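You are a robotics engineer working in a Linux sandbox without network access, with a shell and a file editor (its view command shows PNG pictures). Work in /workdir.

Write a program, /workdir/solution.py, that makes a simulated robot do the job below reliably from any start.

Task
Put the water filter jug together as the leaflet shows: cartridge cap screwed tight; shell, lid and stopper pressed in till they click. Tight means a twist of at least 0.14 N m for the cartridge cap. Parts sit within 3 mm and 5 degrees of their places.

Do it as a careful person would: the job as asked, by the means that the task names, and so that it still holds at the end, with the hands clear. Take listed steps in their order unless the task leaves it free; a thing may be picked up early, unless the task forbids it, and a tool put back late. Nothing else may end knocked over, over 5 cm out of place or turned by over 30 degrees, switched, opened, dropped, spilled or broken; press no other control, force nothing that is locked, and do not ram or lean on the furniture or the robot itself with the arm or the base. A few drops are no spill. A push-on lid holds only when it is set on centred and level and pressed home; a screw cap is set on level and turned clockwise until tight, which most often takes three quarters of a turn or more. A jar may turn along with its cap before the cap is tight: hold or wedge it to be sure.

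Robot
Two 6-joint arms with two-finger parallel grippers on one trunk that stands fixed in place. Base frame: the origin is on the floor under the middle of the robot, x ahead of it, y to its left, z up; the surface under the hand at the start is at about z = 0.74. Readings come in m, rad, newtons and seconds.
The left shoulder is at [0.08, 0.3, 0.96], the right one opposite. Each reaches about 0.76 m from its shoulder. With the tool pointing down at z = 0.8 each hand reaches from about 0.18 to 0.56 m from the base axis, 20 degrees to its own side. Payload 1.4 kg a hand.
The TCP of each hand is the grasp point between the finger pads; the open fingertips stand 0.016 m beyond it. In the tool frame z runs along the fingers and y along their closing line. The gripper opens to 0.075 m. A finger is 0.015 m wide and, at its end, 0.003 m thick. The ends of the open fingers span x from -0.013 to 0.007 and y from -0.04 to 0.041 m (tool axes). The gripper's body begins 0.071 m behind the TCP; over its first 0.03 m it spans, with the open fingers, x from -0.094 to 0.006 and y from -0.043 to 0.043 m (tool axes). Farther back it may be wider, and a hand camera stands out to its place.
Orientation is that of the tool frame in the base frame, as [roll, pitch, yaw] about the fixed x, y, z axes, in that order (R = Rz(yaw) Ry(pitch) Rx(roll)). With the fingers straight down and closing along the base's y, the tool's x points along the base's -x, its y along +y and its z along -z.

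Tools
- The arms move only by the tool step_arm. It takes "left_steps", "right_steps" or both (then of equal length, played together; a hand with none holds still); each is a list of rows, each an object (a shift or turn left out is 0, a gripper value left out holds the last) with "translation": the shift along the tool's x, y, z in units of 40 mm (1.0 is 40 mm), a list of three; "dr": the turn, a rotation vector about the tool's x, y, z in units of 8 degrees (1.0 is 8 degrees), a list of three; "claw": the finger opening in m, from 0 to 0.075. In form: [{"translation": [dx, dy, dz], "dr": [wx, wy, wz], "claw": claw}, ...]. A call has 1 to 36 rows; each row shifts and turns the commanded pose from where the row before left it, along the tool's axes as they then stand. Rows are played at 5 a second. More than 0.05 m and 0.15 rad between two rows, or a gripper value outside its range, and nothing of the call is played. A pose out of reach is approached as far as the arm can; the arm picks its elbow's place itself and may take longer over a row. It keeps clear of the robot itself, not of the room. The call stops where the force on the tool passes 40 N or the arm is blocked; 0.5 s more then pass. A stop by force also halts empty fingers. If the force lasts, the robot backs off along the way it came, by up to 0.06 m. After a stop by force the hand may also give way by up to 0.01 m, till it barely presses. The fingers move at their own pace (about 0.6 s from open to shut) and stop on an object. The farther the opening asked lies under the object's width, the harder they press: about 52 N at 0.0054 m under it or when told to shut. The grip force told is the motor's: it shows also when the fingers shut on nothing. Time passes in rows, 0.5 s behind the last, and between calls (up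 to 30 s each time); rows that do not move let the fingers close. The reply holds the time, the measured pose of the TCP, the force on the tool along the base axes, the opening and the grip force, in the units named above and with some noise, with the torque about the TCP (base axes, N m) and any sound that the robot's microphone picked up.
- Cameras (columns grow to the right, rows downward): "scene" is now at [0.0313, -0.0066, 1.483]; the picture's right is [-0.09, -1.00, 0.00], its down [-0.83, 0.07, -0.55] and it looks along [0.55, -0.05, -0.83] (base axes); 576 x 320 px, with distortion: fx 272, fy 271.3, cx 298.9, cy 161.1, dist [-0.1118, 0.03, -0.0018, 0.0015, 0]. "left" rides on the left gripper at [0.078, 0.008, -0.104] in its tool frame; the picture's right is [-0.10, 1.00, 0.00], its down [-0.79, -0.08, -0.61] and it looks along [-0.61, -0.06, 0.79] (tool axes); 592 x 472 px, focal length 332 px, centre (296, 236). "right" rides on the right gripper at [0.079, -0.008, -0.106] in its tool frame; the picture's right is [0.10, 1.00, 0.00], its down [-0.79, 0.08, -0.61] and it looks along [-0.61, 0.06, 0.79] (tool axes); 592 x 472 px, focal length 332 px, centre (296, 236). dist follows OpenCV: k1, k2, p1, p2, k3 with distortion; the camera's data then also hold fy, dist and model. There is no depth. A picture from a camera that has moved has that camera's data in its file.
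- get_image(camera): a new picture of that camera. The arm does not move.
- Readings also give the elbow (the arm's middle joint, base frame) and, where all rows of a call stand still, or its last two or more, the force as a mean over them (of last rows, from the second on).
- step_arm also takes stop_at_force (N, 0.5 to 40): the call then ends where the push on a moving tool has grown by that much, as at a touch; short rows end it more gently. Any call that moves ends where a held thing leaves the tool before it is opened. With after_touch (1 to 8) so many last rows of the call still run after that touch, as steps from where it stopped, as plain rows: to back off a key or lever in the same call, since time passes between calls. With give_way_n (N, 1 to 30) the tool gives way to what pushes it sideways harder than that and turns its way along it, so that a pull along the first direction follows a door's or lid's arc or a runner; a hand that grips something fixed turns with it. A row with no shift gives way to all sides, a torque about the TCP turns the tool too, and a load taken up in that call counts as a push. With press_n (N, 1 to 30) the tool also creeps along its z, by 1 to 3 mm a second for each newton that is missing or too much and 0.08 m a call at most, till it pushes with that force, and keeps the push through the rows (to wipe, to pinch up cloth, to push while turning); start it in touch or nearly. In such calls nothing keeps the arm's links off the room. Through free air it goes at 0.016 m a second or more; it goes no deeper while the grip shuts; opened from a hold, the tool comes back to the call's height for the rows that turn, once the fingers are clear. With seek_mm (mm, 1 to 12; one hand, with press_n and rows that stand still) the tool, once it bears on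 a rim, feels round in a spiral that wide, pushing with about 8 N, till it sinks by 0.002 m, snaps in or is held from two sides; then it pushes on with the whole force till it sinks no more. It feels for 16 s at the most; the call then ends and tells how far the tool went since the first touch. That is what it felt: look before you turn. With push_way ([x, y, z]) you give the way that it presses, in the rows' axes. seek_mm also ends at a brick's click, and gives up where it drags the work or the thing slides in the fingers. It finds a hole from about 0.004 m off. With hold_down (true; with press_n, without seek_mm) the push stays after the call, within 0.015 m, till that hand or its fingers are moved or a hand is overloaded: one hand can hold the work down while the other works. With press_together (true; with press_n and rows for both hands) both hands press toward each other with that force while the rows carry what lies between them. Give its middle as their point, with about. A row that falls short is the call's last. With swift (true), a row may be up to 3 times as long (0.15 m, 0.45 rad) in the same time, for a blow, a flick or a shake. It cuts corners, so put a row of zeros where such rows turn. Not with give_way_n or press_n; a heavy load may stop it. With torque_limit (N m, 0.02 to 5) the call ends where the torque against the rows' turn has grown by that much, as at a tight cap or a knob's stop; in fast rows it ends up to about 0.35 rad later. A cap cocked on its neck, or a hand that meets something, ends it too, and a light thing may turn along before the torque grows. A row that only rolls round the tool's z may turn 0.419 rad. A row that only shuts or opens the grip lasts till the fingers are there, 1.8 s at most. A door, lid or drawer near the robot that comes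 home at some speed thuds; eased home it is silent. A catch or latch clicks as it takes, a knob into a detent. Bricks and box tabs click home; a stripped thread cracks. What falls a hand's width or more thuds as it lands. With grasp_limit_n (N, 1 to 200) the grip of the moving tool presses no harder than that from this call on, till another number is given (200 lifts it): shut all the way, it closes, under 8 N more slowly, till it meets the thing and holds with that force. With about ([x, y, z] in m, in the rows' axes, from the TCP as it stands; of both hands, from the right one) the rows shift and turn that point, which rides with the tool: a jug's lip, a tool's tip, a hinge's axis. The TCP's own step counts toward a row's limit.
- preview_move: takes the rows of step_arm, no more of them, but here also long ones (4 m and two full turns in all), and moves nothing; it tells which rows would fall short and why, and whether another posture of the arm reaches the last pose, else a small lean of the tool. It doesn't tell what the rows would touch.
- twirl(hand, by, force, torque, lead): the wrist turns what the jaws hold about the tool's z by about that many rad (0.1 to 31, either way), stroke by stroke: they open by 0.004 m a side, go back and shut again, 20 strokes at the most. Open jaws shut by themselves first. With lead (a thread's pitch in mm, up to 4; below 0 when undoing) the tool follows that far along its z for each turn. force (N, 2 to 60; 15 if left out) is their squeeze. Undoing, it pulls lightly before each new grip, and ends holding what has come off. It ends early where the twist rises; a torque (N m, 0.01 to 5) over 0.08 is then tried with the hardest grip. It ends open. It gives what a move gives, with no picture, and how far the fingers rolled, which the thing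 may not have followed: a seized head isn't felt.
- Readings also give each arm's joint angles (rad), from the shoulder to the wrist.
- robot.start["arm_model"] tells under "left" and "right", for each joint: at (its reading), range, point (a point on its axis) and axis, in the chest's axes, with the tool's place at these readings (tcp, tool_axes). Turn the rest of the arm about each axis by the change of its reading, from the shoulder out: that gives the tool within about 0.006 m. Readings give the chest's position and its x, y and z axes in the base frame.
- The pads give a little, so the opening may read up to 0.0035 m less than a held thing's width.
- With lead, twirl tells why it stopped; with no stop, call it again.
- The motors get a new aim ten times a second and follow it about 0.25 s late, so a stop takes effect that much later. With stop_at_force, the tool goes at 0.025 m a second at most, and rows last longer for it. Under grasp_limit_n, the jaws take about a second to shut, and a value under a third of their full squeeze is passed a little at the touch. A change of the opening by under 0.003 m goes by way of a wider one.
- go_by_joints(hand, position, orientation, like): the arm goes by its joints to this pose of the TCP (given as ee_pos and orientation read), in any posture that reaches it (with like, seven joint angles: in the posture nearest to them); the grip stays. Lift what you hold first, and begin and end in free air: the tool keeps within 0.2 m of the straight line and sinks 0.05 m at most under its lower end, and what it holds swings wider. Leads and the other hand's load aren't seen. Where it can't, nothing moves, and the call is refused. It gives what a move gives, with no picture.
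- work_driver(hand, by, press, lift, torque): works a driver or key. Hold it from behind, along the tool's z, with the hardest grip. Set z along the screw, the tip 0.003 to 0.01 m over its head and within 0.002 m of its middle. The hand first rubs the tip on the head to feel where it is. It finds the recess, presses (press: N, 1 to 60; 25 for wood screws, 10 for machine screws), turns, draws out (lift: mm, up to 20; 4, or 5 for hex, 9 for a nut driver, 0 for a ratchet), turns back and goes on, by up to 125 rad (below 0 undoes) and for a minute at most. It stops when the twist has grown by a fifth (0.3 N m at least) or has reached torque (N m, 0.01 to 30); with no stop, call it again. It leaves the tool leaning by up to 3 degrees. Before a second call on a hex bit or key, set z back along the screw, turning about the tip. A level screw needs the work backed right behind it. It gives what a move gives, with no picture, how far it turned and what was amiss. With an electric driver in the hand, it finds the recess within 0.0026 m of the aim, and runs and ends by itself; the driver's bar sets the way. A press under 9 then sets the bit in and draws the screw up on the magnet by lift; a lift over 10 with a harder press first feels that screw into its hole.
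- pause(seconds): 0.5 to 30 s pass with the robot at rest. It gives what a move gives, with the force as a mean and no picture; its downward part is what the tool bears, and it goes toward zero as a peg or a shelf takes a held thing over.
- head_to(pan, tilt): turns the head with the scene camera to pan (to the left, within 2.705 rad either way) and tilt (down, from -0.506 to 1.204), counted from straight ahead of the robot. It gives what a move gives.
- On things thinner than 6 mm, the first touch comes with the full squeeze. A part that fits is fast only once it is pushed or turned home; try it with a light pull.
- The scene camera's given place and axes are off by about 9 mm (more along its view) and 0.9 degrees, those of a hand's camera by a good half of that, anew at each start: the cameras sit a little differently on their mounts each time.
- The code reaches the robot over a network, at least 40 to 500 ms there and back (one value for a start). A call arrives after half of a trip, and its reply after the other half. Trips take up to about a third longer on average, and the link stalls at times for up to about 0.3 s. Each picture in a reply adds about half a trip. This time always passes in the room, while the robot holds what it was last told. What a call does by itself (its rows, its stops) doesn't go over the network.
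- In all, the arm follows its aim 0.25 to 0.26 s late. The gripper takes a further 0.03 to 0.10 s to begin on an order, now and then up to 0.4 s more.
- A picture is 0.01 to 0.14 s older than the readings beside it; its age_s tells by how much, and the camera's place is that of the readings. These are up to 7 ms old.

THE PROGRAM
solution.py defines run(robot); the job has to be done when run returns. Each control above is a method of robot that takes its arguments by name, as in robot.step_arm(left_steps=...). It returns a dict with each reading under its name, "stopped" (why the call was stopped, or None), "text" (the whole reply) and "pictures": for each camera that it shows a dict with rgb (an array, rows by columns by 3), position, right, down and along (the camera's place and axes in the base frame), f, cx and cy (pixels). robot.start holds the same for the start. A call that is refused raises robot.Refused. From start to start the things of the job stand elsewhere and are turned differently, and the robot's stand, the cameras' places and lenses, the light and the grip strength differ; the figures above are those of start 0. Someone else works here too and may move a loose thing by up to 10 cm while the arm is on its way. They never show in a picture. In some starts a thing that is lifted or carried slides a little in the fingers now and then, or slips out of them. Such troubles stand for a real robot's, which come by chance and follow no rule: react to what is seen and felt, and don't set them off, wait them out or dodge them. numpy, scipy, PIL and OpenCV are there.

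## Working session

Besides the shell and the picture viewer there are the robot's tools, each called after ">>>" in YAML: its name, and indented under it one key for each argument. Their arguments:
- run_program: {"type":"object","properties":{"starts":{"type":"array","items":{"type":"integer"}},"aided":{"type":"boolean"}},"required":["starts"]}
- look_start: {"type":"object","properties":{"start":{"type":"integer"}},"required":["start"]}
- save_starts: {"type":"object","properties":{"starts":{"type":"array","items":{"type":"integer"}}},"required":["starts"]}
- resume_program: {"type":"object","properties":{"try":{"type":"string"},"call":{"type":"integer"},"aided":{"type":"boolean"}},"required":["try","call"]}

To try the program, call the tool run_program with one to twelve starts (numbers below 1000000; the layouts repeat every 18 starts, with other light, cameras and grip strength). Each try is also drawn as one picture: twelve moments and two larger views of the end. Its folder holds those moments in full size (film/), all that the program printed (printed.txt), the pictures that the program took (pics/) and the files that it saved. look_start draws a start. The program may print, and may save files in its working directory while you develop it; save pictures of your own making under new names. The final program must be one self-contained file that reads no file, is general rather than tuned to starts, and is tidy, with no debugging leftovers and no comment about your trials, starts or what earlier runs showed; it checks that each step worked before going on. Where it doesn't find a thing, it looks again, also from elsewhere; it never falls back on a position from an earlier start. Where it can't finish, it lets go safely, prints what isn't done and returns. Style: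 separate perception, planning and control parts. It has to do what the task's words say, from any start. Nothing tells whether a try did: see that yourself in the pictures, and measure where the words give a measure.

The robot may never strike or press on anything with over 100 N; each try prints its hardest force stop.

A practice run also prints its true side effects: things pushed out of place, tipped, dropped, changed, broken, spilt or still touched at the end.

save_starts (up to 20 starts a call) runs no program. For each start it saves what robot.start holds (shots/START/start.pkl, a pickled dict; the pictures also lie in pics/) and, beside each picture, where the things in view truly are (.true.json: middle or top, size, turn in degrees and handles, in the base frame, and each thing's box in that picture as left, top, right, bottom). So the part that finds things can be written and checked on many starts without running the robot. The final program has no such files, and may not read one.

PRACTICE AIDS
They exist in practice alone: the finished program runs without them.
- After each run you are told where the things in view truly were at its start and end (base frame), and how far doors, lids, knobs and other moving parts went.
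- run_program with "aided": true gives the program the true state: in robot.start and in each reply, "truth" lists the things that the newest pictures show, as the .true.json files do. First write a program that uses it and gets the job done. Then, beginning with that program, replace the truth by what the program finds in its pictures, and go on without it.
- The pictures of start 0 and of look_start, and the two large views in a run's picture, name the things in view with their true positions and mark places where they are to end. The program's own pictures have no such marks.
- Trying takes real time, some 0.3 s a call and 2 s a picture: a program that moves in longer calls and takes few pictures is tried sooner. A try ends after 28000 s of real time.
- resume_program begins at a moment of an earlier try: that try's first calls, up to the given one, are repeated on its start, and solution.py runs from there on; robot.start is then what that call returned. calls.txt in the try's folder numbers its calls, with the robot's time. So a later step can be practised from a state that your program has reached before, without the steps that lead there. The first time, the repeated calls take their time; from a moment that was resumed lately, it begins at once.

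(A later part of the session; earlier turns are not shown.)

```bash
cd /workdir; cat src/35_survey.py src/40_kinematics.py src/60_control.py
```

```text
# ======================================================================================
# Perception: searching a picture by colour
# ======================================================================================

SPOTTED = 0.3  # the least score at which a patch of colour may be a part


class Survey:
    """Finds the board, the jug and the parts in a view by their colours and silhouettes."""

    def __init__(self, view):
        self.view = view
        small = cv2.pyrDown(view.rgb) + 10
        palest = small[small.min(2) >= np.percentile(small.min(2), 96)].mean(0)
        r, g, b = np.moveaxis(small * np.clip(palest.mean() / palest, 0.88, 1.14), 2, 0)
        light = np.percentile(r[r / b >= min(1.4, np.percentile(r / b, 90))], 92)
        blue = ramp(b / r, 0.95, 1.5) * ramp(r / light, 0.75, 0.55)
        tints = {"blue": blue, "yellow": ramp((g - b) / r, 0.27, 0.43) * ramp(r / g, 0.9, 1.0),
                 "white": ramp(b / light, 0.45, 0.8) * ramp(b / r, 0.7, 0.9) * (1 - blue),
                 "black": ramp(r / light, 0.55, 0.35) * ramp(b / r, 1.5, 1.25) * ramp(b / r, 0.6, 0.85)}
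        self.tints = {colour: (tint * view.free[::2, ::2]).astype(np.float32) for colour, tint in tints.items()}

    def board(self):
        """The frame of the board's upper face and its length as seen, or None."""
        yellow = cv2.morphologyEx(self.tints["yellow"], cv2.MORPH_OPEN, np.ones((5, 5)))
        points = self.view.on_level(2 * np.argwhere(yellow > 0.5)[:, ::-1], BOARD_Z)
        if len(points) < 500:
            return None
        board = Pose(p=np.median(points, axis=0))
        for margin in (0.05, 0.05, 0.05, 0.02):
            near = points[box_distance(board.inverse().apply(points), 0, BOARD_SIZE) < margin]
            if len(near) < 500:
                return None
            middle, size, angle = cv2.minAreaRect(near[:, :2].astype(np.float32))
            board = Pose(rot_z(((angle + 45) % 90 - 45) * DEG), (*middle, BOARD_Z))
        return board.shifted((min(size) - BOARD_SIZE[0]) / 2 * board.R[:, 0]), max(size) + 4 * MM

    def silhouettes(self, bodies):
        return [cv2.convexHull(np.rint(8 * self.view.project(body.rims())).astype(np.int32)) for body in bodies]

    def erase(self, bodies):
        """Marks the area of bodies as explained."""
        for body, hull in zip(bodies, self.silhouettes(bodies)):
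            cv2.fillConvexPoly(self.tints[body.shape.colour], hull, 0, shift=4)
            cv2.polylines(self.tints[body.shape.colour], [hull], True, 0, 3, shift=4)

    def match(self, bodies, radius):
        """Shifts bodies of one colour over the table to where that colour fills them and ends at their outline."""
        view, centre = self.view, bodies[0].centre
        scale = view.f / norm(centre - view.camera.p) / 2
        middle, tint = view.project(centre) / 2, self.tints[bodies[0].shape.colour]
        reach, ring = int(radius * scale) + 1, max(2, int(0.008 * scale))
        if np.any(middle < -reach) or np.any(middle > np.add(tint.shape[::-1], reach)) or scale > 1500:
            return 0.0, np.zeros(3)
        hulls = self.silhouettes(bodies)
        low, high = np.vstack(hulls).min((0, 1)) // 16 - ring, np.vstack(hulls).max((0, 1)) // 16 + ring + 2
        fine = np.zeros(4 * (high - low)[::-1], np.float32)
        for hull in hulls:
            cv2.fillConvexPoly(fine, hull - 16 * low + 6, 1, shift=2)
        inside = cv2.resize(fine, None, fx=0.25, fy=0.25, interpolation=cv2.INTER_AREA)
        around = cv2.dilate(inside, cv2.getStructuringElement(cv2.MORPH_ELLIPSE, (2 * ring + 1,) * 2)) - inside
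        area = cv2.warpAffine(tint, np.c_[np.eye(2), reach - low], (high - low + 2 * reach).tolist())
        _, score, _, best = cv2.minMaxLoc(cv2.matchTemplate(area, inside / inside.sum() - around / around.sum(), cv2.TM_CCORR))
        return score, view.on_level(2 * (middle + best - reach), centre[2]) - centre

    def jug(self, scene):
        """The match and the place of the jug, with what is in it, found by its handle."""
        trials = []
        for spot in scene.board.apply([(x, y, 0) for x in (-0.06, 0.06) for y in (-0.18, -0.06, 0.06, 0.18)]):
            for azimuth in np.arange(0, 360, 15) * DEG:
                jug = Jug(spot, UP, heading(azimuth))
                score, shift = self.match(jug.pieces()[1:], 0.065)
                trials.append((score, jug.shifted(shift)))
        fits = []
        for score, jug in best_first(trials)[:12]:
            jug = jug.shifted(self.match(jug.pieces()[1:], 0.015)[1])
            stack = [Body(part, jug.at(TANK_OVER_JUG + part.seat)) for part in scene.inserted]
            match, (jug, *_) = refine(self.view, jug.pieces() + stack, (), (8, 6, 4, 3, 2, 1.5), (0.02, 0.02, 1e-4), (1e-3, 1e-3, 0.2))
            fits.append((match * (score > SPOTTED), Jug(flat(jug.foot) + BOARD_Z * UP, UP, jug.handle)))
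        return best_first(fits)[0]

    def near(self, scene, part, spot):
        """The best score and body for a part that lies close to a spot, in any likely way."""
        trials = []
        for axis in scene.likely_axes(part, spot):
            body = scene.lying(part, spot, axis)
            score, shift = self.match([body], 0.02)
            trials.append((score - 0.04 * body.tilt, body.shifted(shift)))
        return best_first(trials)[0]

    def anywhere(self, scene, part):
        """The best score and body for a part on the table, away from where it is known not to be."""
        trials = []
        for spot in scene.board.apply([(x, y, 0) for x in (-0.15, -0.05, 0.05, 0.15) for y in np.arange(-0.5, 0.51, 0.1)]):
            body = scene.lying(part, spot, UP)
            score, shift = self.match([body], 0.055)
            if scene.may_hold(part, body.centre + shift):
                trials.append((score, body.centre + shift))
        return best_first([(0.0, None)] + [self.near(scene, part, spot) for _, spot in best_first(trials)[:6]])[0]

    def update(self, scene, parts):
        """Brings the places of these loose parts up to date. One that is not seen stays where it was."""
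        floor = rod("glare", "white", scene.jug.foot, scene.jug.at(4 * MM), JUG.radius)
        stack = [scene.seated(part) for part in scene.inserted]
        self.erase([floor, *scene.jug.pieces()[1:], *stack, *(b for b in scene.loose.values() if b.shape not in parts)])
        missing = []
        for part in sorted(parts, key=lambda part: -part.radius):
            score, body = self.near(scene, part, scene.loose[part].centre) if part in scene.loose else (0, None)
            if score > SPOTTED:
                scene.loose[part] = body
                self.erase([body])
            elif not (body and stack and self.view.overlap(stack[0], scene.loose[part])):
                missing.append(part)
        for part in missing:
            score, body = self.anywhere(scene, part)
            if score > SPOTTED:
                scene.loose[part] = body
                self.erase([body])


# ======================================================================================
# Planning: the arm's kinematics
# ======================================================================================

SIDES = {"left": 1, "right": -1}
POINTING_DOWN = np.diag([-1.0, 1.0, -1.0])
UPPER_ARM, FOREARM, FOREARM_BEND = 0.264, np.hypot(0.245, 0.06), np.arctan2(0.06, 0.245)
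WRIST_LINK, WRIST_IN_TOOL = 0.074, np.array([-0.044, 0, -0.1663])
# Joints: base turn, shoulder, elbow, wrist pitch, wrist sway, wrist roll.
JOINT_LOW = np.array([-1.9, -1.2, FOREARM_BEND + 0.25, -1.536, -1.536, -2.059])
JOINT_HIGH = np.array([1.9, 2.059, 2.9, 1.536, 1.536, 2.059])
JOINT_STIFFNESS = np.array([80.0, 80, 80, 10, 10, 10])


def arm_base(hand):
    return np.array([0.06, 0.3 * SIDES[hand], 0.96])


def tool_axes(yaw, lean):
    """The fingers point down, leaning toward the direction yaw; the camera is on the other side."""
    return rot_z(yaw) @ rot_y(-lean) @ POINTING_DOWN


def solve_joints(hand, R, p):
    """Joint angles for tool poses (n, 3, 3), (n, 3), and how far each posture is from the nearest limit."""
    wrist = p + R @ WRIST_IN_TOOL - arm_base(hand)
    base = np.arctan2(wrist[:, 1], wrist[:, 0])
    M = Rotation.from_rotvec(-base[:, None] * UP).as_matrix() @ R @ POINTING_DOWN
    pitch = np.arctan2(M[:, 0, 2], M[:, 2, 2])
    out = np.hypot(wrist[:, 0], wrist[:, 1]) - 0.02 + WRIST_LINK * np.sin(pitch)
    up = wrist[:, 2] + WRIST_LINK * np.cos(pitch)
    bend = np.arccos(np.clip((out ** 2 + up ** 2 - UPPER_ARM ** 2 - FOREARM ** 2) / (2 * UPPER_ARM * FOREARM), -1, 1))
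    shoulder = np.arctan2(out, up) - np.arctan2(FOREARM * np.sin(bend), UPPER_ARM + FOREARM * np.cos(bend))
    elbow = bend + FOREARM_BEND
    joints = np.c_[base, shoulder, elbow, np.pi + pitch - shoulder - elbow,
                   -np.arcsin(M[:, 1, 2].clip(-1, 1)), np.arctan2(M[:, 1, 0], M[:, 1, 1])]
    return joints, np.minimum(joints - JOINT_LOW, JOINT_HIGH - joints).min(1)


def joints_at(hand, pose):
    return solve_joints(hand, pose.R[None], pose.p[None])[0][0]


def slack_at(hand, pose):
    return float(solve_joints(hand, pose.R[None], pose.p[None])[1][0])


def place_links(hand, joints):
    """For postures (n, 6): the tool's axes and place, and five places along the forearm and two on the wrist's motor."""
    base, shoulder, elbow, wrist, sway, roll = joints.T
    outward = np.c_[np.cos(base), np.sin(base), 0 * base]

    def link(length, angle):
        return length * (np.sin(angle)[:, None] * outward + np.cos(angle)[:, None] * UP)

    at_elbow = arm_base(hand) + 0.02 * outward + link(UPPER_ARM, shoulder)
    at_forearm = at_elbow + link(FOREARM, shoulder + elbow - FOREARM_BEND)
    pitch = shoulder + elbow + wrist
    turn = Rotation.from_euler("ZYX", np.c_[base, pitch - np.pi, sway]) * Rotation.from_rotvec(roll[:, None] * UP)
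    R = turn.as_matrix() @ POINTING_DOWN
    at_wrist = at_forearm + link(WRIST_LINK, pitch)
    places = [*np.linspace(at_elbow, at_forearm, 5), *(at_wrist + link(length, pitch - np.pi / 2) for length in (0.055, 0.082))]
    return R, at_wrist - R @ WRIST_IN_TOOL, np.stack(places, axis=1)


def poses_at(hand, joints):
    return [Pose(R, p) for R, p in zip(*place_links(hand, np.atleast_2d(joints))[:2])]


def pushing_aim(hand, pose, force, point):
    """What to command so that the soft joints, held at a pose, push with a force at a point, without torque."""
    joints = joints_at(hand, pose)
    local = pose.inverse().apply(point)
    here, *nudged = (p.apply(local) for p in poses_at(hand, joints + 1e-5 * np.eye(7, 6, -1)))
    torques = (np.array(nudged) - here) @ force / 1e-5
    return poses_at(hand, joints + torques / JOINT_STIFFNESS)[0]


# ======================================================================================
# Control: one arm
# ======================================================================================

TWIST_STEP = 5 * DEG


class Link:
    """The robot, its latest readings, and how many clicks are still to be heard: a joint that pops open adds one."""

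    def __init__(self, robot):
        self.robot, self.readings, self.clicks_due = robot, dict(robot.start), 0

    def call(self, tool, **arguments):
        try:
            reply = getattr(self.robot, tool)(**arguments)
        except self.robot.Refused as refusal:
            raise Trouble(f"the robot refused a move: {refusal}")
        self.readings.update(reply)
        heard = " ".join(line for line in reply["text"].splitlines() if line.startswith("heard"))
        self.clicks_due = max(0, self.clicks_due + heard.count("pop") - heard.count("snap") - heard.count("click"))
        return reply

    def picture(self, camera):
        return self.call("get_image", camera=camera)["pictures"][camera]


def eased(count):
    """Shares of a way for so many rows, slow at both ends."""
    speed = np.minimum(np.minimum(np.arange(count), np.arange(count)[::-1]) + 1, 3)
    return np.cumsum(speed) / speed.sum()


class Arm:
    def __init__(self, link, hand):
        self.link, self.hand = link, hand
        self.aim = self.pose  # the commanded pose, which the soft joints trail
        self.held = None  # the part in the fingers, in the tool frame
        self.stated_mount = self.mount = None

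    @property
    def pose(self):
        readings = self.link.readings
        return Pose(Rotation.from_euler("xyz", readings[f"{self.hand}_orientation"]).as_matrix(), readings[f"{self.hand}_ee_pos"])

    @property
    def opening(self):
        return float(self.link.readings[f"{self.hand}_grip_width"])

    @property
    def force(self):
        return np.array(self.link.readings[f"{self.hand}_ft_force"], float)

    @property
    def torque(self):
        return np.array(self.link.readings[f"{self.hand}_wrist_torque"], float)

    def play(self, poses, claw=None, **options):
        """Commands poses row by row. Gives why the robot stopped, or None."""
        now, commanded, *slacks = (slack_at(self.hand, pose) for pose in (self.pose, self.aim, *poses))
        if min(slacks) < min(0.0, now, commanded) - 0.02:
            raise Trouble("the pose is out of reach")
        poses = [a.toward(b, (i + 1) / count) for a, b in zip([self.aim, *poses], poses)
                 for count in [1 + int(max(np.divide(a.gap(b), (0.045, 0.14))))] for i in range(count)]
        for first in range(0, len(poses), 36):
            rows = []
            for pose in poses[first:first + 36]:
                step = self.aim.inverse() @ pose
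                rows.append({"translation": (step.p / 0.04).tolist(), "dr": (rotvec(step.R) / (8 * DEG)).tolist()})
                self.aim = pose
            if claw is not None:
                rows[0]["claw"] = float(np.clip(claw, 0, MAX_OPENING))
            stopped = self.link.call("step_arm", **{f"{self.hand}_steps": rows}, **options)["stopped"]
            if stopped:
                self.aim = self.pose
                return stopped
        return None

    def glide(self, poses, claw=None):
        """Commands poses on a way that should be free."""
        stopped = self.play(poses, claw)
        if stopped:
            raise Trouble(f"the arm was stopped ({stopped})")

    def line(self, goal, pace=0.012, claw=None):
        distance, angle = self.aim.gap(goal)
        count = int(np.ceil(max(distance / pace, angle / (5 * pace), 1)))
        self.glide([self.aim.toward(goal, share) for share in eased(count + 2 * (count > 1))], claw)

    def back_off(self, shift):
        """Takes the hand away by a shift. It leans outward or stops short where the joints require it."""
        sideways = np.cross(unit(flat(self.aim.p - arm_base(self.hand))), UP)
        goals = [Pose(rot(nod * DEG * sideways) @ self.aim.R, self.aim.p + share * shift)
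                 for share in (1, 0.7, 0.4) for nod in (0, 3, 6)]
        self.line(next((goal for goal in goals if slack_at(self.hand, goal) > 0), self.aim))

    def follow(self, route, claw=None):
        """Goes through postures, and checks the commanded pose against the readings at the end."""
        joints = np.vstack([np.linspace(a, b, 25) for a, b in zip(route, route[1:])])
        poses = poses_at(self.hand, joints)
        pace = (0.025, 0.1) if self.held else (0.036, 0.125)
        length = np.cumsum([0] + [max(np.divide(a.gap(b), pace)) + 1e-9 for a, b in zip(poses, poses[1:])])
        marks = eased(int(length[-1]) + 3) * length[-1]
        self.glide(poses_at(self.hand, np.array([np.interp(marks, length, column) for column in joints.T]).T), claw)
        if self.aim.gap(self.pose)[0] > 0.025:
            raise Trouble("something holds the hand back")
        self.aim = self.aim.toward(self.pose, 0.25)

    def settle(self, goal, tolerance=0.8 * MM, point=np.zeros(3), tries=6):
        """Nudges the command until a point of the tool is, by the readings, where the goal has it."""
        for attempt in range(tries):
            miss, turn = goal.apply(point) - self.pose.apply(point), rotvec(goal.R @ self.pose.R.T)
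            crooked = attempt < 2 and norm(turn) > 0.8 * DEG
            if norm(miss * [1, 1, 0.5]) < tolerance and not crooked:
                return
            strained = self.aim.gap(self.pose)[0] > 0.011
            if norm(miss) > (0.004 if strained else 0.015):
                raise Trouble("something holds the hand back")
            if strained:
                return
            aim = self.aim.turned(rot(0.7 * turn * crooked), self.aim.apply(point))
            self.glide([aim.shifted(0.7 * miss)] * 2)

    def reach(self, goal, tolerance=0.8 * MM, point=np.zeros(3), pace=0.012, claw=None):
        self.line(goal, pace, claw)
        self.settle(goal, tolerance, point)

    def miss(self, goal, point):
        return goal.apply(point) - self.pose.apply(point)

    def steady(self, goal, point, tolerance=0.4 * MM, tries=5):
        """Brings a point of the tool plumb over where the goal has it."""
        for _ in range(tries):
            miss = flat(self.miss(goal, point))
            if norm(miss) < tolerance:
                return
            self.glide([self.aim.shifted(0.7 * miss)])

    def lower(self, goal, point, step=2.5 * MM):
        """Lets a point of the tool down to where the goal has it, keeping it plumb. Gives whether it got there."""
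        lags = []
        while (miss := self.miss(goal, point))[2] < -0.7 * MM:
            lags.append(self.pose.p[2] - self.aim.p[2])
            if lags[-1] > np.clip(lags[0], 0, 0.003) + 0.006:
                return False
            self.glide([self.aim.shifted(0.6 * flat(miss) + max(miss[2], -step) * UP)])
        return True

    def bear_down(self, point, most):
        """Pushes down at a point of the tool, harder and harder, till something clicks."""
        pose = self.pose
        for force in range(4, most + 1, 2):
            if not self.link.clicks_due or self.play([pushing_aim(self.hand, pose, -force * UP, pose.apply(point))]):
                break
        self.line(pose, 0.02)

    def twist(self, point, angle, push, limit):
        """Turns clockwise about the upright through a point of the tool, pushing down.
        Gives whether the turn ended early because the torque had grown by the limit."""
        start = self.pose
        pivot = start.apply(point)
        first, *aims = (pushing_aim(self.hand, start.turned(rot_z(-turn), pivot), -push * UP, pivot)
                        for turn in np.linspace(0, angle, 1 + round(angle / TWIST_STEP)))
        self.line(first, 0.02)
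        return bool(self.play(aims, torque_limit=limit))

    def grip(self, opening):
        """Sets the fingers and waits till they stand."""
        for _ in range(4):
            before = self.opening
            self.play([self.aim] * 2, opening)
            if abs(self.opening - opening) < MM or abs(self.opening - before) < 0.3 * MM:
                return

    def has(self, grip):
        """Whether the shut fingers stand as far apart as they should in a grip."""
        return max(grip.width - 0.006, 0.0004) < self.opening < grip.width + (0.011 if grip.wall else 0.005)

    def calibrate(self):
        shots = []
        for opening in (0.035, MAX_OPENING):
            self.grip(opening)
            shots.append((self.link.picture(self.hand), self.opening))
        self.stated_mount = self.pose.inverse() @ camera_of(shots[-1][0])
        match, self.mount = calibrate_mount(shots, self.stated_mount)
        return match

    def look(self):
        """A view from the hand's camera, and the tool's pose that goes with it."""
        picture = self.link.picture(self.hand)
        tool = camera_of(picture) @ self.stated_mount.inverse()
        view = View(picture, tool @ self.mount)
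        view.cover_gripper(tool, self.opening)
        return view, tool
```

```bash
cd /workdir; cat src/50_planning.py; cat dev/log.py dev/truthscene.py; cat rep.py lg mv_
```

```text
# ======================================================================================
# Planning: grasps, regrasps and paths
# ======================================================================================

PINCH = MM * np.array([-2.0, 0, 8])  # the point between the pads that a part's axis passes through
TIP_CORNERS = MM * np.array([(5.0, 0, 16.5), (-9, 0, 14)])
HEADINGS = np.arange(0, 360, 10) * DEG
REGRASP_COST = 3.0
BLIND_ROOM = 0.025  # the clearance wanted where no picture guides the hand
CRAMPED = 20.0  # the cost of a pose that leaves no room for corrections
CAMERA_IN_TOOL = np.array([0.079, 0, -0.106])


def hand_balls(opening):
    """Balls that cover a hand, in tool axes: x, y, z, radius, and the room wanted around each."""
    half = opening / 2 / MM
    balls = [(x, side * (half + y), z, radius, room) for side in (1, -1) for x, y, z, radius, room in (
        (3, 1.5, 14.5, 2, 4), (-7, 1.5, 12, 2, 4), (2, 3, 0, 3.5, 6), (-16, 3, 0, 3.5, 6), (0, 5, -15, 5.5, 10),
        (-27, 5, -15, 5.5, 10), (-3, 9, -33, 9, 15), (-38, 9, -33, 9, 15), (-7, 13, -57, 13, 20), (-35, 13, -57, 13, 20),
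        (-62, 13, -59, 13, 20))]
    balls += [(x, y, -82, 16, 22) for x in (-80, -44, -9) for y in (-32, 0, 32)]
    balls += [(-44, 0, -120, 34, 25), (-44, 0, -170, 38, 30), (20, 0, -120, 10, 25), (55, 0, -120, 10, 25), (87, 0, -117, 22, 25)]
    return MM * np.array(balls, float)


def load_balls(held):
    """Balls that cover a part in the hand."""
    radius = min(held.shape.height / 2, 0.02)
    e1, e2 = across(held.axis)
    return np.array([(*(held.at(h) + (held.shape.radius - radius) * (np.cos(a) * e1 + np.sin(a) * e2)), 1.15 * radius, 0.02)
                     for h in (radius, held.shape.height - radius) for a in np.arange(8) * np.pi / 4])


def grasp(part, grip, lean, side=1):
    """The part as it lies in the tool frame when the fingers hold it, leaning from its axis."""
    if grip.lengthwise:
        return Body(part, PINCH - [0, grip.height, 0], [0, 1, 0], grip)
    axis = -np.array([np.sin(lean), 0, np.cos(lean)])
    height = grip.height + (0 if grip.any_side else max((PINCH - TIP_CORNERS) @ axis, key=lambda depth: depth * np.cos(lean)))
    return Body(part, PINCH - height * axis + [0, side * grip.wall, 0], axis, grip)


def grasps_of(part):
    return [(hand, grasp(part, grip, lean, side)) for hand in SIDES for grip in part.grips
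            for side in ((1, -1) if grip.wall else (1,)) for lean in grip.leans]


def touch(part, lean):
    """The part as it lies in the tool frame when the fingertips rest on its top."""
    axis = -np.array([np.sin(lean), 0, np.cos(lean)])
    return Body(part, TIP_CORNERS[0] - part.height * axis, axis)


def lean_of(held):
    return float(np.arctan2(-held.axis[0], -held.axis[2]))


def as_planned(held):
    """A held part without the millimetres by which the fingers have missed their grip."""
    return grasp(held.shape, held.grip, lean_of(held), np.sign(held.foot[1]))


def carrying(pose, held, body):
    """The tool pose nearest to a given one at which a held part coincides with a body."""
    R = swing(pose.R @ held.axis, body.axis) @ pose.R
    return Pose(R, body.foot - R @ held.foot)


def all_round(held, body):
    """The tool poses, all round a body's axis, at which a held part coincides with it."""
    R = Rotation.from_rotvec(HEADINGS[:, None] * body.axis).as_matrix() @ swing(held.axis, body.axis)
    return R, body.foot - R @ held.foot


def backing(R):
    """The way along which a hand comes to a part on the table and leaves it."""
    return unit(UP - R[..., 2])


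def headroom(part):
    """The way from where a part is let go in the jug up to where it is clear of everything there."""
    return (max(TANK.height * (part is not TANK), part.mouth) + 0.022 - part.release) * UP


def least_awkward(options):
    cost, *choice = min(options, key=lambda option: option[0], default=[np.inf])
    if not np.isfinite(cost):
        raise Trouble("neither hand can get there")
    return choice


def opening_at(held, body):
    """How wide the fingers open to take a body: less where it lies in the jug."""
    return min(MAX_OPENING, held.grip.width + 0.012) if on_jug(body) else held.grip.opening


class Planner:
    def __init__(self, scene):
        self.scene = scene
        self.failed = []  # hands and poses with which taking a part did not work

    def room(self, hand, joints, opening, held=None, ignore=(), beside=None, blind=False):
        """For each posture: the least clearance of the arm, as a share of the clearance wanted."""
        centres, radius, wanted = self.arm_balls(hand, joints, opening, held)
        distance = self.scene.distance(centres.reshape(-1, 3), ignore).reshape(centres.shape[:2])
        if beside is not None:
            for centre, size in zip(*beside):
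                distance = np.minimum(distance, np.linalg.norm(centres - centre, axis=2) - size)
        return ((distance - radius) / (BLIND_ROOM if blind else wanted)).min(1)

    @staticmethod
    def arm_balls(hand, joints, opening, held=None):
        R, p, places = place_links(hand, joints)
        balls = hand_balls(opening) if held is None else np.vstack([hand_balls(opening), load_balls(held)])
        centres = np.concatenate([p[:, None] + balls[:, :3] @ R.transpose(0, 2, 1), places], axis=1)
        return centres, np.r_[balls[:, 3], [0.048] * 5, [0.036] * 2], np.r_[balls[:, 4], [0.03] * 7]

    def cost(self, hand, R, p, opening, shifts, ignore, blind=False):
        """How awkward tool poses are: infinite if they can't be taken, or not with their shifts."""
        joints, slack = solve_joints(hand, R, p)
        cost = np.full(len(p), np.inf)
        good = np.flatnonzero(slack > 0.03)
        if not len(good):
            return cost
        R, p, slack = R[good], p[good], slack[good]
        room = self.room(hand, joints[good], opening, ignore=ignore, blind=blind)
        sideways = unit(np.cross(UP, p - arm_base(hand)))
        for shift in shifts:
            shifted, more = solve_joints(hand, R, p + np.broadcast_to(shift, (len(cost), 3))[good])
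            slack = np.minimum(slack, more)
            room = np.minimum(room, self.room(hand, shifted, opening, ignore=ignore))
        possible = (slack > 0) & (room > 0)
        for nod in (4 * DEG, -4 * DEG):
            slack = np.minimum(slack, solve_joints(hand, Rotation.from_rotvec(nod * sideways).as_matrix() @ R, p)[1])
        strain = 2 * np.exp(-slack / 0.12) + 6 * np.exp(-2.2 * room.clip(0)) + 0.12 * (joints[good, 4:] ** 2).sum(1)
        cost[good] = np.where(possible, strain + CRAMPED * ((slack < 0.01) | (room < 0.15)), np.inf)
        return cost

    @staticmethod
    def cheapest(cost, R, p):
        best = int(np.argmin(cost))
        return float(cost[best]), Pose(R[best], p[best])

    def on_table(self, hand, held, body):
        """The best pose in which to take a body from the table, or leave it there, with a grasp."""
        alike = [body, turned_over(body)] if body.shape is BLOCK else [body]
        R, p = (np.concatenate(column) for column in zip(*(all_round(as_planned(held), other) for other in alike)))
        cost = self.cost(hand, R, p, opening_at(held, body), [0.045 * backing(R), 0.04 * UP], [body.shape])
        for other, pose in self.failed:
            same = (np.linalg.norm(p - pose.p, axis=1) < 0.04) & ((R * pose.R).sum((1, 2)) > 1 + 2 * np.cos(17 * DEG))
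            cost += 4 * same * (other == hand)
        return self.cheapest(cost + 1.5 * R[:, 2, 1] ** 2, R, p)

    def round_jug(self, hand, held, opening):
        """The cost of each pose, all round, in which a hand holds a part at its place in the jug, and those poses."""
        part, lean = held.shape, lean_of(held)
        R, p = all_round(as_planned(held), self.scene.seated(part, part.release))
        excess = 1.5 * (abs(lean - 10 * DEG) / (part.lean - 10 * DEG)) ** 3 + CRAMPED * (abs(lean) > part.lean + 5 * DEG)
        return self.cost(hand, R, p, opening, [headroom(part)], [part, JUG]) + excess, R, p

    def at_jug(self, hand, held):
        """The best pose in which to let a part go at its place in the jug."""
        if held.grip is not held.shape.grips[0]:
            return np.inf, None
        return self.cheapest(*self.round_jug(hand, held, held.grip.width))

    def turning(self, part):
        """How best to turn a fitted part clockwise: the hand, the grasp, the first pose and the angle of a stroke."""
        options = []
        for hand in SIDES:
            for held in (grasp(part, part.grips[0], lean) for lean in np.arange(0, 41, 5) * DEG):
                cost, R, p = self.round_jug(hand, held, held.grip.width + 0.012)
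                for steps in (2, 4, 6, 8):
                    worst = np.max([np.roll(cost, k) for k in range(steps + 2)], axis=0)
                    total, pose = self.cheapest(worst + 12 / steps, R, p)
                    options.append((total, hand, held, pose, steps * HEADINGS[1]))
        return least_awkward(options)

    def pressing(self, part, force):
        """How best to push on a fitted part: the hand, the part as it then lies under the fingers, and the pose."""
        options, body = [], self.scene.seated(part)
        for hand in SIDES:
            for lean in np.arange(10, 46, 5) * DEG:
                R, p = all_round(touch(part, lean), body)
                cost, pose = self.cheapest(self.cost(hand, R, p, part.press, [0.06 * UP], [part, JUG]), R, p)
                if np.isfinite(cost):
                    slack = slack_at(hand, pushing_aim(hand, pose, -force * UP, body.top))
                    options.append((cost + 3 * np.exp(-slack / 0.15) + 2 * lean, hand, touch(part, lean), pose))
        return least_awkward(options)

    def laying_aside(self, hand, held):
        """Where to set a held part down: upright if that can be done, or else in any way."""
        for tilt in (*held.shape.rests, *np.arange(20, 180, 20) * DEG):
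            options = [(self.on_table(hand, held, place)[0], place) for place in self.resting_places(held.shape, tilt)]
            if any(np.isfinite(cost) for cost, _ in options):
                break
        return least_awkward(options)[0]

    def resting_places(self, part, tilt):
        """Free places on the board and the table where a part could be set down at a tilt."""
        bodies = []
        for spot in self.scene.free_spots(part, 0.05 if tilt == 0 else 0.08):
            for azimuth in np.arange(0, 360, 30) * DEG if 0 < tilt < 3 else [0]:
                bodies.append(self.scene.lying(part, spot, tilted(tilt, azimuth)))
        return bodies

    def picking(self, body):
        """How best to take a part from the table: the hand, the grasp and the pose. If it can't go straight into
        the jug with ease, also places where it may be set down for a new grasp, each with the cost of going on."""
        part, grasps = body.shape, grasps_of(body.shape)
        outlay, poses = zip(*(self.on_table(hand, held, body) for hand, held in grasps))
        onward = np.array([self.at_jug(hand, held)[0] for hand, held in grasps])
        places, leaving, taking, upright, from_there = [], [], [], [], []
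        for effort, tilt in enumerate(sorted([*part.rests, *part.rights]), 1):
            if (outlay + onward).min() < min(effort * (REGRASP_COST + 2), CRAMPED):
                break
            for place in self.resting_places(part, tilt):
                costs = np.array([self.on_table(hand, held, place)[0] for hand, held in grasps])
                places.append(place)
                leaving.append(costs)
                if tilt == 0:
                    upright.append((place.centre, costs))
                elif tilt in part.rights:
                    costs = min(upright, key=lambda spot: norm(spot[0] - place.centre))[1] + 1 + 3 * tilt
                taking.append(costs)
            for _ in range(4 if places else 0):
                from_there = REGRASP_COST + (taking + onward).min(1)
                onward = np.minimum(onward, (leaving + from_there[:, None]).min(0))
        (hand, held), pose = least_awkward(list(zip(outlay + onward, grasps, poses)))
        return hand, held, pose, list(zip(from_there, places))

    def next_stop(self, hand, held, stops):
        """Where a held part is best set down for a new grasp; None if it is to go straight into the jug."""
        return least_awkward([(self.at_jug(hand, held)[0], None)]
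                             + [(self.on_table(hand, held, place)[0] + cost, place) for cost, place in stops])[0]

    def viewpoint(self, body, hands=SIDES, avoid=(), lean=0.0, distance=0.19):
        """A hand and a pose from which its camera sees a body well, from another side than the poses to avoid."""
        options, target = [], body.centre
        for hand in hands:
            yaws, leans, farther = (a.ravel() for a in np.meshgrid(
                bearing(target - arm_base(hand)) + np.arange(-90, 91, 15) * DEG, np.arange(-10, 41, 10) * DEG, (0, 0.04, 0.09)))
            R = np.array([tool_axes(a, b) for a, b in zip(yaws, leans)])
            camera = target - R @ unit([-0.45, 0, 0.9]) * (distance + body.shape.height / 2 + farther)[:, None]
            p = camera - R @ CAMERA_IN_TOOL
            cost = 2 * self.cost(hand, R, p, MAX_OPENING, [], [], blind=True) + 5 * (leans - lean) ** 2 + 12 * farther
            line = target + np.linspace(0.1, 0.9, 9)[:, None, None] * (camera - target)
            gap = self.scene.distance(line.reshape(-1, 3), [body.shape], ground=False).reshape(9, -1).min(0)
            cost += 2 * np.exp(-gap.clip(-0.01) / 0.012)
            for pose in avoid:
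                cost += 4 * np.exp(-np.linalg.norm(camera - pose.apply(CAMERA_IN_TOOL), axis=1) / 0.06)
            least, pose = self.cheapest(cost, R, p)
            options.append((least, hand, pose))
        return least_awkward(options)

    def path(self, hand, start, goal, opening, held, beside):
        """Postures through which an arm gets from one pose to another, clear of everything; None if there are none."""
        ends = np.array([joints_at(hand, start), joints_at(hand, goal)])
        ignore = [held.shape] if held else []
        room_at_ends = self.room(hand, ends, opening, held, ignore, beside, blind=True)

        def shortfall(route):
            joints = np.vstack([np.linspace(a, b, 2 + int(np.abs(b - a).max() / 0.035)) for a, b in zip(route, route[1:])])
            away = np.abs(joints[:, None] - ends).max(2)
            wanted = np.minimum(1.2, (room_at_ends - 0.15 + 2.5 * away).min(1))
            room = self.room(hand, joints, opening, held, ignore, beside, blind=True)
            return (wanted - room).max()

        def raised(pose, z, pull):
            outward = flat(pose.p - arm_base(hand))
            p = pose.p - unit(outward) * min(pull, max(0.0, norm(outward) - 0.25)) + max(0.0, z - pose.p[2]) * UP
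            trials = [Pose(rot(np.cross(unit(outward), UP) * nod) @ pose.R, p) for nod in np.arange(0, 70, 5) * DEG]
            return next((joints_at(hand, t) for t in trials if slack_at(hand, t) > 0.08), joints_at(hand, pose))

        levels = [(z, pull) for z in (0.86, 0.93, 1.0, 1.06, 1.12) for pull in (0, 0.1, 0.3)]
        firsts = [ends[0]] + [raised(start, *level) for level in levels]
        lasts = [ends[1]] + [raised(goal, *level) for level in levels]
        routes = [np.array([ends[0], a, b, ends[1]]) for a in np.unique(firsts, axis=0) for b in np.unique(lasts, axis=0)]
        routes.sort(key=lambda route: np.linalg.norm(np.diff(route, axis=0), axis=1).sum())
        best, least = None, 0.6
        for route in routes:
            lack = shortfall(route)
            if lack <= 0:
                return route
            if lack < least:
                best, least = route, lack
        return best


# ---- development logging (not part of the final program)
import time, pickle, traceback, functools, os
np.set_printoptions(precision=1,suppress=True,linewidth=200)
cv2.setNumThreads(1)
LOG=open('log.txt','w');CALLS=open('moves.txt','w');D={'n':0,'t':0,'tiles':[],'depth':0,'fits':[],'job':None,'pic':0,'truth':{}}
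def log(*a):
    print(f"[{D['n']} t{D['t']:.0f}]",*a,file=LOG,flush=True)
def mm(v): return np.round(np.asarray(v)*1000,1)
def show(b): return f"{b.shape.name} c{mm(b.centre)} ax{np.round(b.axis[:2]/DEG,1)} tilt{b.tilt/DEG:.1f}"
_call=Link.call
def call(self,tool,**kw):
    r=_call(self,tool,**kw);D['n']+=1;D['t']=r.get('time',D['t'])
    if tool=='get_image':
        D['pic']=D['n']
        for t in r.get('truth',[]): D['truth'][t['name']]=t
    hand=next((h for h in SIDES if h+'_steps' in kw),None)
    if hand and D['job']:
        a=D['job'].arms[hand];D.setdefault('tz',[]).append(int(round(a.torque[2]*100)))
        print(D['n'],f"t{D['t']:.1f}",hand[0],len(kw[hand+'_steps']),'p',mm(a.pose.p),'lag',mm(a.aim.p-a.pose.p),np.round(rotvec(a.aim.R@a.pose.R.T)/DEG,1),'F',a.force,'T',np.round(a.torque*100).astype(int),f'w{a.opening*1000:.1f}','q',np.round(joints_at(hand,a.pose)/DEG,1),'dq',np.round((joints_at(hand,a.aim)-joints_at(hand,a.pose))*1000).astype(int),file=CALLS,flush=True)
    if r.get('stopped'): log('STOPPED',r['stopped'])
    for line in r['text'].split('\n'):
        if any(w in line.lower() for w in ('click','thud','crack','sound','heard','short')): log('TEXT',line[:300])
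    return r
Link.call=call
def tile(view,bodies,others,label,size=300):
    pts,tan,con=outline(view,bodies,others)
    if len(pts)<3: pts=np.array([bodies[0].foot,bodies[0].top]);tan=np.ones((2,3));con=0*tan
    uv=view.project(pts);off,cl=view.edges(uv,view.normals(pts,tan),con,1.0)
    c=(uv.min(0)+uv.max(0))/2;z=size/((uv.max(0)-uv.min(0)).max()*1.15+30)
    M=np.array([[-z,0,size/2+z*c[0]],[0,-z,size/2+z*c[1]]])
    im=cv2.warpAffine((255*(view.rgb[:,:,::-1]/255)**.8).astype(np.uint8),M,(size,size),flags=cv2.INTER_CUBIC)
    for p,o,k in zip(uv@M[:,:2].T+M[:,2],off,cl):
        cv2.circle(im,tuple(np.rint(p*16).astype(int)),12,(0,200,0) if k>.4 and abs(o)<1 else (0,0,255),-1,cv2.LINE_AA,4)
    cv2.putText(im,label,(2,14),0,.45,(0,0,0),3);cv2.putText(im,label,(2,14),0,.45,(0,255,255),1)
    return im
def keep(view,start,found,others,match,label):
    D['tiles'].append(tile(view,found,others,f"{D['pic']} {label} {match:.2f}"))
    pack=lambda bs:[(b.shape.name,b.foot,b.axis,getattr(b,'handle',None)) for b in bs if b.shape.name!='handle']
    D['fits'].append(dict(pic=D['pic'],label=label,match=match,camera=(view.camera.R,view.camera.p),free=np.packbits(view.free),start=pack(start),found=pack(found),others=pack(others)))
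    log('   ',label,f'{match:.2f}',show(found[0]),'moved',mm(found[0].centre-start[0].centre))
def caller():
    import sys
    return sys._getframe(2).f_code.co_name
_locate,_recognise=locate,recognise
def locate(view,bodies,others=(),*a,**k):
    m,f=_locate(view,bodies,others,*a,**k)
    if not D['depth']: keep(view,bodies,f,others,m,caller())
    return m,f
def recognise(view,scene,guess,*a,**k):
    D['depth']+=1
    try: m,b=_recognise(view,scene,guess,*a,**k)
    finally: D['depth']-=1
    if not D['depth'] and b: keep(view,[guess],[b],scene.bodies([guess.shape]),m,caller())
    return m,b
_roj=recognise_on_jug
def recognise_on_jug(view,scene,part):
    D['depth']+=1
    try: m,b=_roj(view,scene,part)
    finally: D['depth']-=1
    keep(view,[scene.seated(part)],[b or scene.seated(part)],scene.bodies([part]),m,'on_jug');truth_line();return m,b
def truth_line():
    T=D['truth']
    if 'filter jug' not in T or not D['job'].scene: return
    j=T['filter jug'];o=np.array(j['centre'])-.0245*heading(j['yaw']*DEG);o[2]=.876
    log('  TRUTH jug',mm(o[:2]),j['yaw'],'|',' | '.join(f"{p.name} {mm(np.array(t['centre'])-o-p.height/2*UP)} y{t['yaw']:.0f} t{t['tilt']}" for p in PARTS for t in [T.get(NAMES[p])] if t and norm(flat(np.array(t['centre'])-o))<.06))
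def snapshot(job):
    B=lambda b:b and (b.shape.name,b.foot.tolist(),b.axis.tolist(),b.shape.grips.index(b.grip) if b.grip else 0)
    Q=lambda p:(p.R.tolist(),p.p.tolist());S=job.scene
    if not S: return
    D.setdefault('states',{})[D['n']]=dict(arms={h:(Q(a.aim),B(a.held),Q(a.stated_mount),Q(a.mount)) for h,a in job.arms.items()},board=Q(S.board),eye=S.eye.tolist(),head=job.head_error.tolist(),done=[p.name for p in job.done],heard=job.link.clicks_due,jug=(S.jug.foot.tolist(),S.jug.axis.tolist(),S.jug.handle.tolist()),loose=[B(b) for b in S.loose.values()],inserted=[p.name for p in S.inserted],readings={k:np.asarray(v).tolist() for k,v in job.link.readings.items() if k.startswith(('left_','right_'))},n=D['n'])
def restore(job,st):
    SH={s.name:s for s in (JUG,*PARTS)};B=lambda b:b and Body(SH[b[0]],b[1],b[2],SH[b[0]].grips[b[3] if len(b)>3 else 0])
    for h,(aim,held,sm,m) in st['arms'].items():
        a=job.arms[h];a.aim,a.held,a.stated_mount,a.mount=Pose(*aim),B(held),Pose(*sm),Pose(*m)
    S=job.scene=Scene(Pose(*st['board']),np.array(st['eye']));job.head_error=np.array(st['head']);job.done=[SH[n] for n in st['done']];job.link.clicks_due=st['heard'] if isinstance(st['heard'],int) else 0;S.jug=Jug(*st['jug']);S.loose={SH[b[0]]:B(b) for b in st['loose']};S.inserted=[SH[n] for n in st['inserted']]
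    job.planner=Planner(S);D['n']=st['n']
def traced(cls,name):
    f=getattr(cls,name)
    @functools.wraps(f)
    def g(self,*a,**k):
        log(name,*[x.name if isinstance(x,Shape) else x.hand if isinstance(x,Arm) else show(x) if isinstance(x,Body) else f'{x:.4f}' if isinstance(x,float) else str(x) if isinstance(x,Exception) else '' for x in a])
        if name in ('fetch','insert','press','screw','centre_tank','fit','recover'): snapshot(self)
        try: return f(self,*a,**k)
        except Trouble as e:
            if not hasattr(e,'seen'): e.seen=1;log('TROUBLE in',name,':',e)
            raise
    setattr(cls,name,g)
for n,f in list(vars(Job).items()):
    if callable(f) and not isinstance(f,staticmethod) and n not in ('__init__','other','park','take_fix','check_held','run','overview','travel','let_go','hover','search','stroke','latch','persevere','withdraw'): traced(Job,n)
_lower=Arm.lower
def lower(self,goal,point,*a,**k):
    m0=self.miss(goal,point);r=_lower(self,goal,point,*a,**k);log('  lower',r,'miss',mm(m0),'->',mm(self.miss(goal,point)));return r
Arm.lower=lower
_twist=Arm.twist
def twist(self,*a,**k):
    p0=self.pose;r=_twist(self,*a,**k);D.setdefault('bits',[]).append(f"{p0.gap(self.pose)[1]/DEG:.0f}:{'STOP' if r else int(round(self.torque[2]*100))}");return r
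Arm.twist=twist
_stroke=Job.stroke
def stroke(self,*a,**k):
    D['bits']=[];r=_stroke(self,*a,**k);log('  twist',*D['bits']);return r
Job.stroke=stroke
_bear=Arm.bear_down
def bear_down(self,*a,**k):
    n0=D['n'];_bear(self,*a,**k);log('  bear_down steps',D['n']-n0-1,'due',self.link.clicks_due)
Arm.bear_down=bear_down
_seat,_toff=seat_of,tank_offset
def seat_of(view,tank,part,others):
    m,h,t=_seat(view,tank,part,others);b=Body(part,tank.at(h),tank.axis);keep(view,[b],[b],others,m,'seat');log(f'  SEAT {part.name} {m:.2f} h {h*1000:.1f} tilt {t/DEG:.1f}');return m,h,t
def tank_offset(view,stack,handle):
    D['depth']+=1;m,o=_toff(view,stack,handle);D['depth']-=1;j=Jug(stack[0].at(-TANK_OVER_JUG)-o,stack[0].axis,handle);keep(view,[j],[j],stack,m,'offset');log(f'  OFFSET {m:.2f}',mm(o),'sight',np.round(unit(stack[0].foot-view.camera.p),1));truth_line();return m,o
_upd,_sj=Survey.update,Survey.jug
def update(self,scene,parts):
    _upd(self,scene,parts);log('  SURVEY',*[f"{p.name.split()[-1]} {mm(scene.loose[p].centre[:2]).astype(int)}" if p in scene.loose else p.name+' --' for p in parts])
def sjug(self,scene):
    m,j=_sj(self,scene);log(f'  JUG {m:.2f}',mm(j.foot[:2]),f'{bearing(j.handle)/DEG:.0f}');return m,j
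Survey.update,Survey.jug=update,sjug
_fix=Job.take_fix
def take_fix(self,arm,*a,**k):
    fix=_fix(self,arm,*a,**k)
    txt=''
    if arm.held:
        p=fix.place_of(arm.pose,arm.held);txt=f'held foot {mm(p.foot)} tilt {p.tilt/DEG:.1f} | in hand {mm(arm.held.foot)} lean {lean_of(arm.held)/DEG:.1f} side {arm.held.axis[1]/DEG:.1f}'
    log('  FIX',mm(fix.origin),np.round(rotvec(fix.skew.R)[:2]/DEG,1),txt);truth_line()
    return fix
Job.take_fix=take_fix
def run(robot):
    t0,c0=time.time(),time.process_time()
    if 'STATE' in globals(): robot.start={**STATE['readings'],**robot.start}
    job=D['job']=Job(robot)
    try:
        if 'STATE' in globals(): restore(job,STATE);resumed(job)
        else: job.run()
    except Exception as e:
        log(traceback.format_exc());print('EXC',repr(e)[:200])
    T=D['tiles']
    for i in range(0,len(T),30):
        ims=T[i:i+30];ims=ims+[ims[0]*0]*(-len(ims)%6)
        cv2.imwrite(f'fits{i//30}.jpg',np.vstack([np.hstack(ims[j:j+6]) for j in range(0,len(ims),6)]))
    pickle.dump(D.get('states'),open('states.pkl','wb'))
    pickle.dump(D['fits'],open('fits.pkl','wb'))
    print(f"calls {D['n']} sim {D['t']:.0f} wall {time.time()-t0:.0f} cpu {time.process_time()-c0:.0f}")
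NAMES={TANK:'filter tank',SHELL:'cartridge shell',BLOCK:'carbon block',SCREEN:'filter screen',CAP:'cartridge cap',LID:'tank lid',STOPPER:'filler stopper',JUG:'filter jug'}
def truth_body(scene,part,t):
    c=np.array(t['centre']);tilt=t['tilt']*DEG
    if tilt>60*DEG: d=heading(t['yaw']*DEG+np.pi/2)
    else: d=unit([scene.beside_board(c+e)-scene.beside_board(c-e) for e in 1e-4*np.eye(3)])
    ax=np.sin(tilt)*d+np.cos(tilt)*UP
    return Body(part,c-ax*part.height/2,ax)
def truth_scene(T):
    j=T['filter jug']['centre']
    scene=Scene(Pose(p=(j[0],j[1]+.025,BOARD_Z)),np.array([.03,0,1.48]))
    for part in PARTS: scene.loose[part]=truth_body(scene,part,T[NAMES[part]])
    return scene
"""rep.py RUN: one report per start from the dev log"""
import sys,re,glob
for d in sorted(glob.glob(f'/workdir/runs/{sys.argv[1]}*')):
    ev=[];first=last=None;d0=d1=None;j0=None;tank=[]
    for l in open(d+'/log.txt'):
        n=l[1:].split()[0] if l[0]=='[' else ''
        if 'TROUBLE' in l: ev.append(f"{n}:{l.split('TROUBLE in ')[1].strip()[:70]}")
        elif 'TEXT' in l: ev.append(l.split('TEXT ')[1].replace('heard: ','').strip()[:30])
        elif 'Error' in l: ev.append(l.strip()[:100])
        elif '] clasp' in l and ' lid ' in l: ev.append(f'centre{tank}')
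        elif 'TRUTH' in l:
            j=re.search(r'jug \[(.*?)\] (\S+)',l);j=[float(x) for x in j.group(1).split()+[j.group(2)]];j0=j0 or j
            y={k:int(v) for k,v in re.findall(r'(\w+) \[[^]]*\] y(-?\d+)',l)};p={k:[float(x) for x in v.split()] for k,v in re.findall(r'(\w+) \[([^]]*)\] y',l)}
            if 'tank' in p: tank=p['tank'][:2]
            if 'cap' in y and 'shell' in y and p['cap'][2]<38:
                d1=(y['cap']-y['shell'])%360;d0=d1 if d0 is None else d0
    print(d.split('start')[1],'jug',[round(a-b) for a,b in zip(j,j0)] if j0 else '','tank',tank,'cap',None if d0 is None else (d0-d1)%360+360,'|','; '.join(ev))
#!/bin/bash
# lg RUN FROM TO [pattern]: log lines between two call numbers
awk -v a=$2 -v b=$3 '{n=substr($1,2)+0} n>=a&&n<=b' runs/$1/log.txt | grep -E "${4:-.}" | sed -E 's/ +/ /g; s/\[ /[/g; s/\. /  /g; s/ +/ /g; s/(TRUTH jug[^|]*\|[^|]*)\|.*(\|[^|]*)$/\1\2/; s/cartridge //g' | cut -c1-${W:-170}
#!/bin/bash
awk -v a=$2 -v b=$3 '$1>=a&&$1<=b' runs/$1/moves.txt | sed -E 's/ +/ /g; s/\[ /[/g; s/\. /  /g; s/ +/ /g; s/ q \[[^]]*\]//' | cut -c1-${W:-200}
```

```bash
cd /workdir; python rep.py 016; ./lg 016_start68 200 260
```

```text
55 jug [15, 14, -4] tank [-1.7, 0.6] cap 534 | snap; pop; snap; snap; centre[1.3, -2.4]; centre[-0.7, -0.4]; centre[-1.7, -0.4]; centre[-1.7, 0.6]; snap
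56 jug [0, 3, -1] tank [0.6, 0.5] cap 540 | snap; snap; snap
58 jug [0, -3, 0] tank [-1.0, 0.5] cap 539 | snap; 279:insert : the jug is not where it was; snap; centre[2.0, -2.5]; snap; centre[0.0, -0.5]
60 jug [1, 0, 0] tank [2.0, 0.5] cap 540 | snap; snap; centre[-1.0, 0.5]; centre[0.0, 0.5]; centre[1.0, 1.5]; snap
61 jug [0, 1, 0] tank [0.0, 3.5] cap None | snap; 241:take : the screen is not where it was; 288:fetch : neither hand can get there; 308:take : the screen is not where it was; 323:take : the screen is not where it was; 342:take : something holds the hand back; 357:take : the screen is not where it was
62 jug [0, 4, -4] tank [2.3, 0.6] cap 540 | snap; 444:clasp : something holds the hand back; snap; centre[-1.7, -1.4]; centre[0.3, -0.4]; snap
63 jug [-2, 5, -5] tank [1.9, -1.4] cap 539 | snap; snap; snap
65 jug [-1, -2, -3] tank [-1.3, 0.5] cap 540 | snap; snap; centre[-0.3, -1.5]; centre[-0.3, -0.5]; snap
68 jug [2, 5, -4] tank [0.3, -0.4] cap 540 | snap; 217:take : there is no clear way for the arm; 223:fetch : neither hand can get there; 235:take : there is no clear way for the arm; 241:fetch : neither hand can get there; snap; centre[2.9, -1.4]; snap
71 jug [4, -2, -8] tank [-1.4, -0.3] cap 540 | 200:enter : the tank does not go in; 314:insert : the pose is out of reach; 353:insert : the pose is out of reach; 390:insert : the pose is out of reach; snap; snap; centre[-2.4, 0.7]; centre[-1.4, -0.3]; snap
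[207 t319] lower False miss [1.1 0.1 -37.2] -> [-1 -1.3 -1.5]
[210 t324] check_seat right carbon block 0.0040
[211 t324] take_fix 0.78 tank c[337.2 113.7 923.5] ax[-0.2 -4.8] tilt4.8 moved [-0.5 21.8 11.5]
[211 t324] FIX [336.8 104 886.8] [2.5 3.8] 
[211 t324] TRUTH jug [342 90.5] -90.0 | tank [-1 2.5 0 ] y57 t0 | carbon block [-1 1.5 -29 ] y-118 t0
[211 t324] fit screen
[211 t324] fetch screen
[211 t324] examine screen
[211 t324] survey screen
[214 t332] JUG 0.51 [337.9 92.4] -90
[214 t332] SURVEY screen [215 -118] cap [462 -179] lid [230 405] stopper [336 295]
[214 t332] look_at screen c[215.4 -118.5 749.5] ax[0 0.] tilt0.0 
[216 t341] examine 0.61 screen c[210.6 -99.3 764 ] ax[-27.1 -2.6] tilt28.4 moved [-4.8 19.2 14.5]
[216 t341] take left screen c[4.6 0 10.4] ax[-53.8 -0 ] tilt110.0 
[217 t363] TROUBLE in take : there is no clear way for the arm
[217 t363] recover
[217 t363] free_hands
[217 t363] survey
[219 t365] JUG 0.51 [337.7 92.3] -90
[219 t365] SURVEY screen [216 -119] cap [462 -179] lid [230 405] stopper [336 295]
[219 t365] fit screen
[219 t365] fetch screen
[219 t365] examine screen
[219 t365] survey screen
[221 t368] JUG 0.51 [337.9 92.3] -90
[221 t368] SURVEY screen [210 -116] cap [462 -179] lid [230 405] stopper [336 295]
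[221 t368] look_at screen c[210.6 -116.9 757.2] ax[-23.6 0 ] tilt24.4 
[223 t377] examine 0.62 screen c[203.3 -136.1 764.6] ax[-26.2 3.6] tilt27.5 moved [-7.3 -19.2 7.4]
[223 t377] TROUBLE in fetch : neither hand can get there
[223 t377] recover
[223 t377] free_hands
[228 t421] survey
[230 t422] JUG 0.51 [337.9 92.4] -90
[230 t422] SURVEY screen [215 -119] cap [462 -179] lid [230 405] stopper [336 295]
[230 t422] fit screen
[230 t422] fetch screen
[230 t422] examine screen
[230 t422] survey screen
[232 t425] JUG 0.50 [337.9 92.3] -90
[232 t425] SURVEY screen [210 -116] cap [462 -179] lid [230 405] stopper [336 295]
[232 t425] look_at screen c[210.5 -116.7 757.2] ax[-23.6 0 ] tilt24.4 
[234 t433] examine 0.59 screen c[217.8 -106.5 764.7] ax[-27.4 -2.1] tilt28.6 moved [7.3 10.3 7.5]
[234 t433] take left screen c[4.6 0 10.4] ax[-53.8 -0 ] tilt110.0 
[235 t470] TROUBLE in take : there is no clear way for the arm
[235 t470] recover
[235 t470] free_hands
[235 t470] survey
[237 t472] JUG 0.51 [337.9 92.4] -90
[237 t472] SURVEY screen [215 -119] cap [462 -179] lid [230 405] stopper [336 295]
[237 t472] fit screen
[237 t472] fetch screen
[237 t472] examine screen
[237 t472] survey screen
[239 t475] JUG 0.51 [337.9 92.4] -90
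[239 t475] SURVEY screen [207 -116] cap [462 -179] lid [230 405] stopper [336 295]
[239 t475] look_at screen c[207.6 -116.5 761 ] ax[-38.4 0 ] tilt42.1 
[241 t484] examine 0.63 screen c[205.3 -136.6 765.6] ax[-26.3 3.5] tilt27.6 moved [-2.3 -20.1 4.5]
[241 t484] TROUBLE in fetch : neither hand can get there
[241 t484] recover
[241 t484] free_hands
[246 t527] survey
[248 t528] JUG 0.50 [337.9 92.4] -90
[248 t528] SURVEY screen [211 -117] cap [462 -179] lid [230 405] stopper [336 295]
[248 t528] fit screen
[248 t528] fetch screen
[248 t528] examine screen
[248 t528] survey screen
[250 t531] JUG 0.51 [337.8 92.4] -90
[250 t531] SURVEY screen [211 -117] cap [462 -179] lid [230 405] stopper [336 295]
[250 t531] look_at screen c[211 -117.1 757.2] ax[-23.6 0 ] tilt24.4 
[253 t543] examine 0.78 cap c[194.6 -112.2 790.6] ax[-37.5 3.2] tilt41.1 moved [-16.4 4.9 33.3]
[253 t543] survey screen
[257 t556] JUG 0.51 [337.9 92.4] -90
[257 t556] SURVEY screen [470 -192] cap [207 -110] lid [230 405] stopper [336 295]
[257 t556] look_at screen c[470.7 -192.8 765.5] ax[0 0.] tilt0.0 
[259 t564] examine 0.77 cap c[465 -173.6 766.5] ax[24.4 -2.9] tilt25.4 moved [-5.7 19.2 1 ]
[259 t564] survey screen
```

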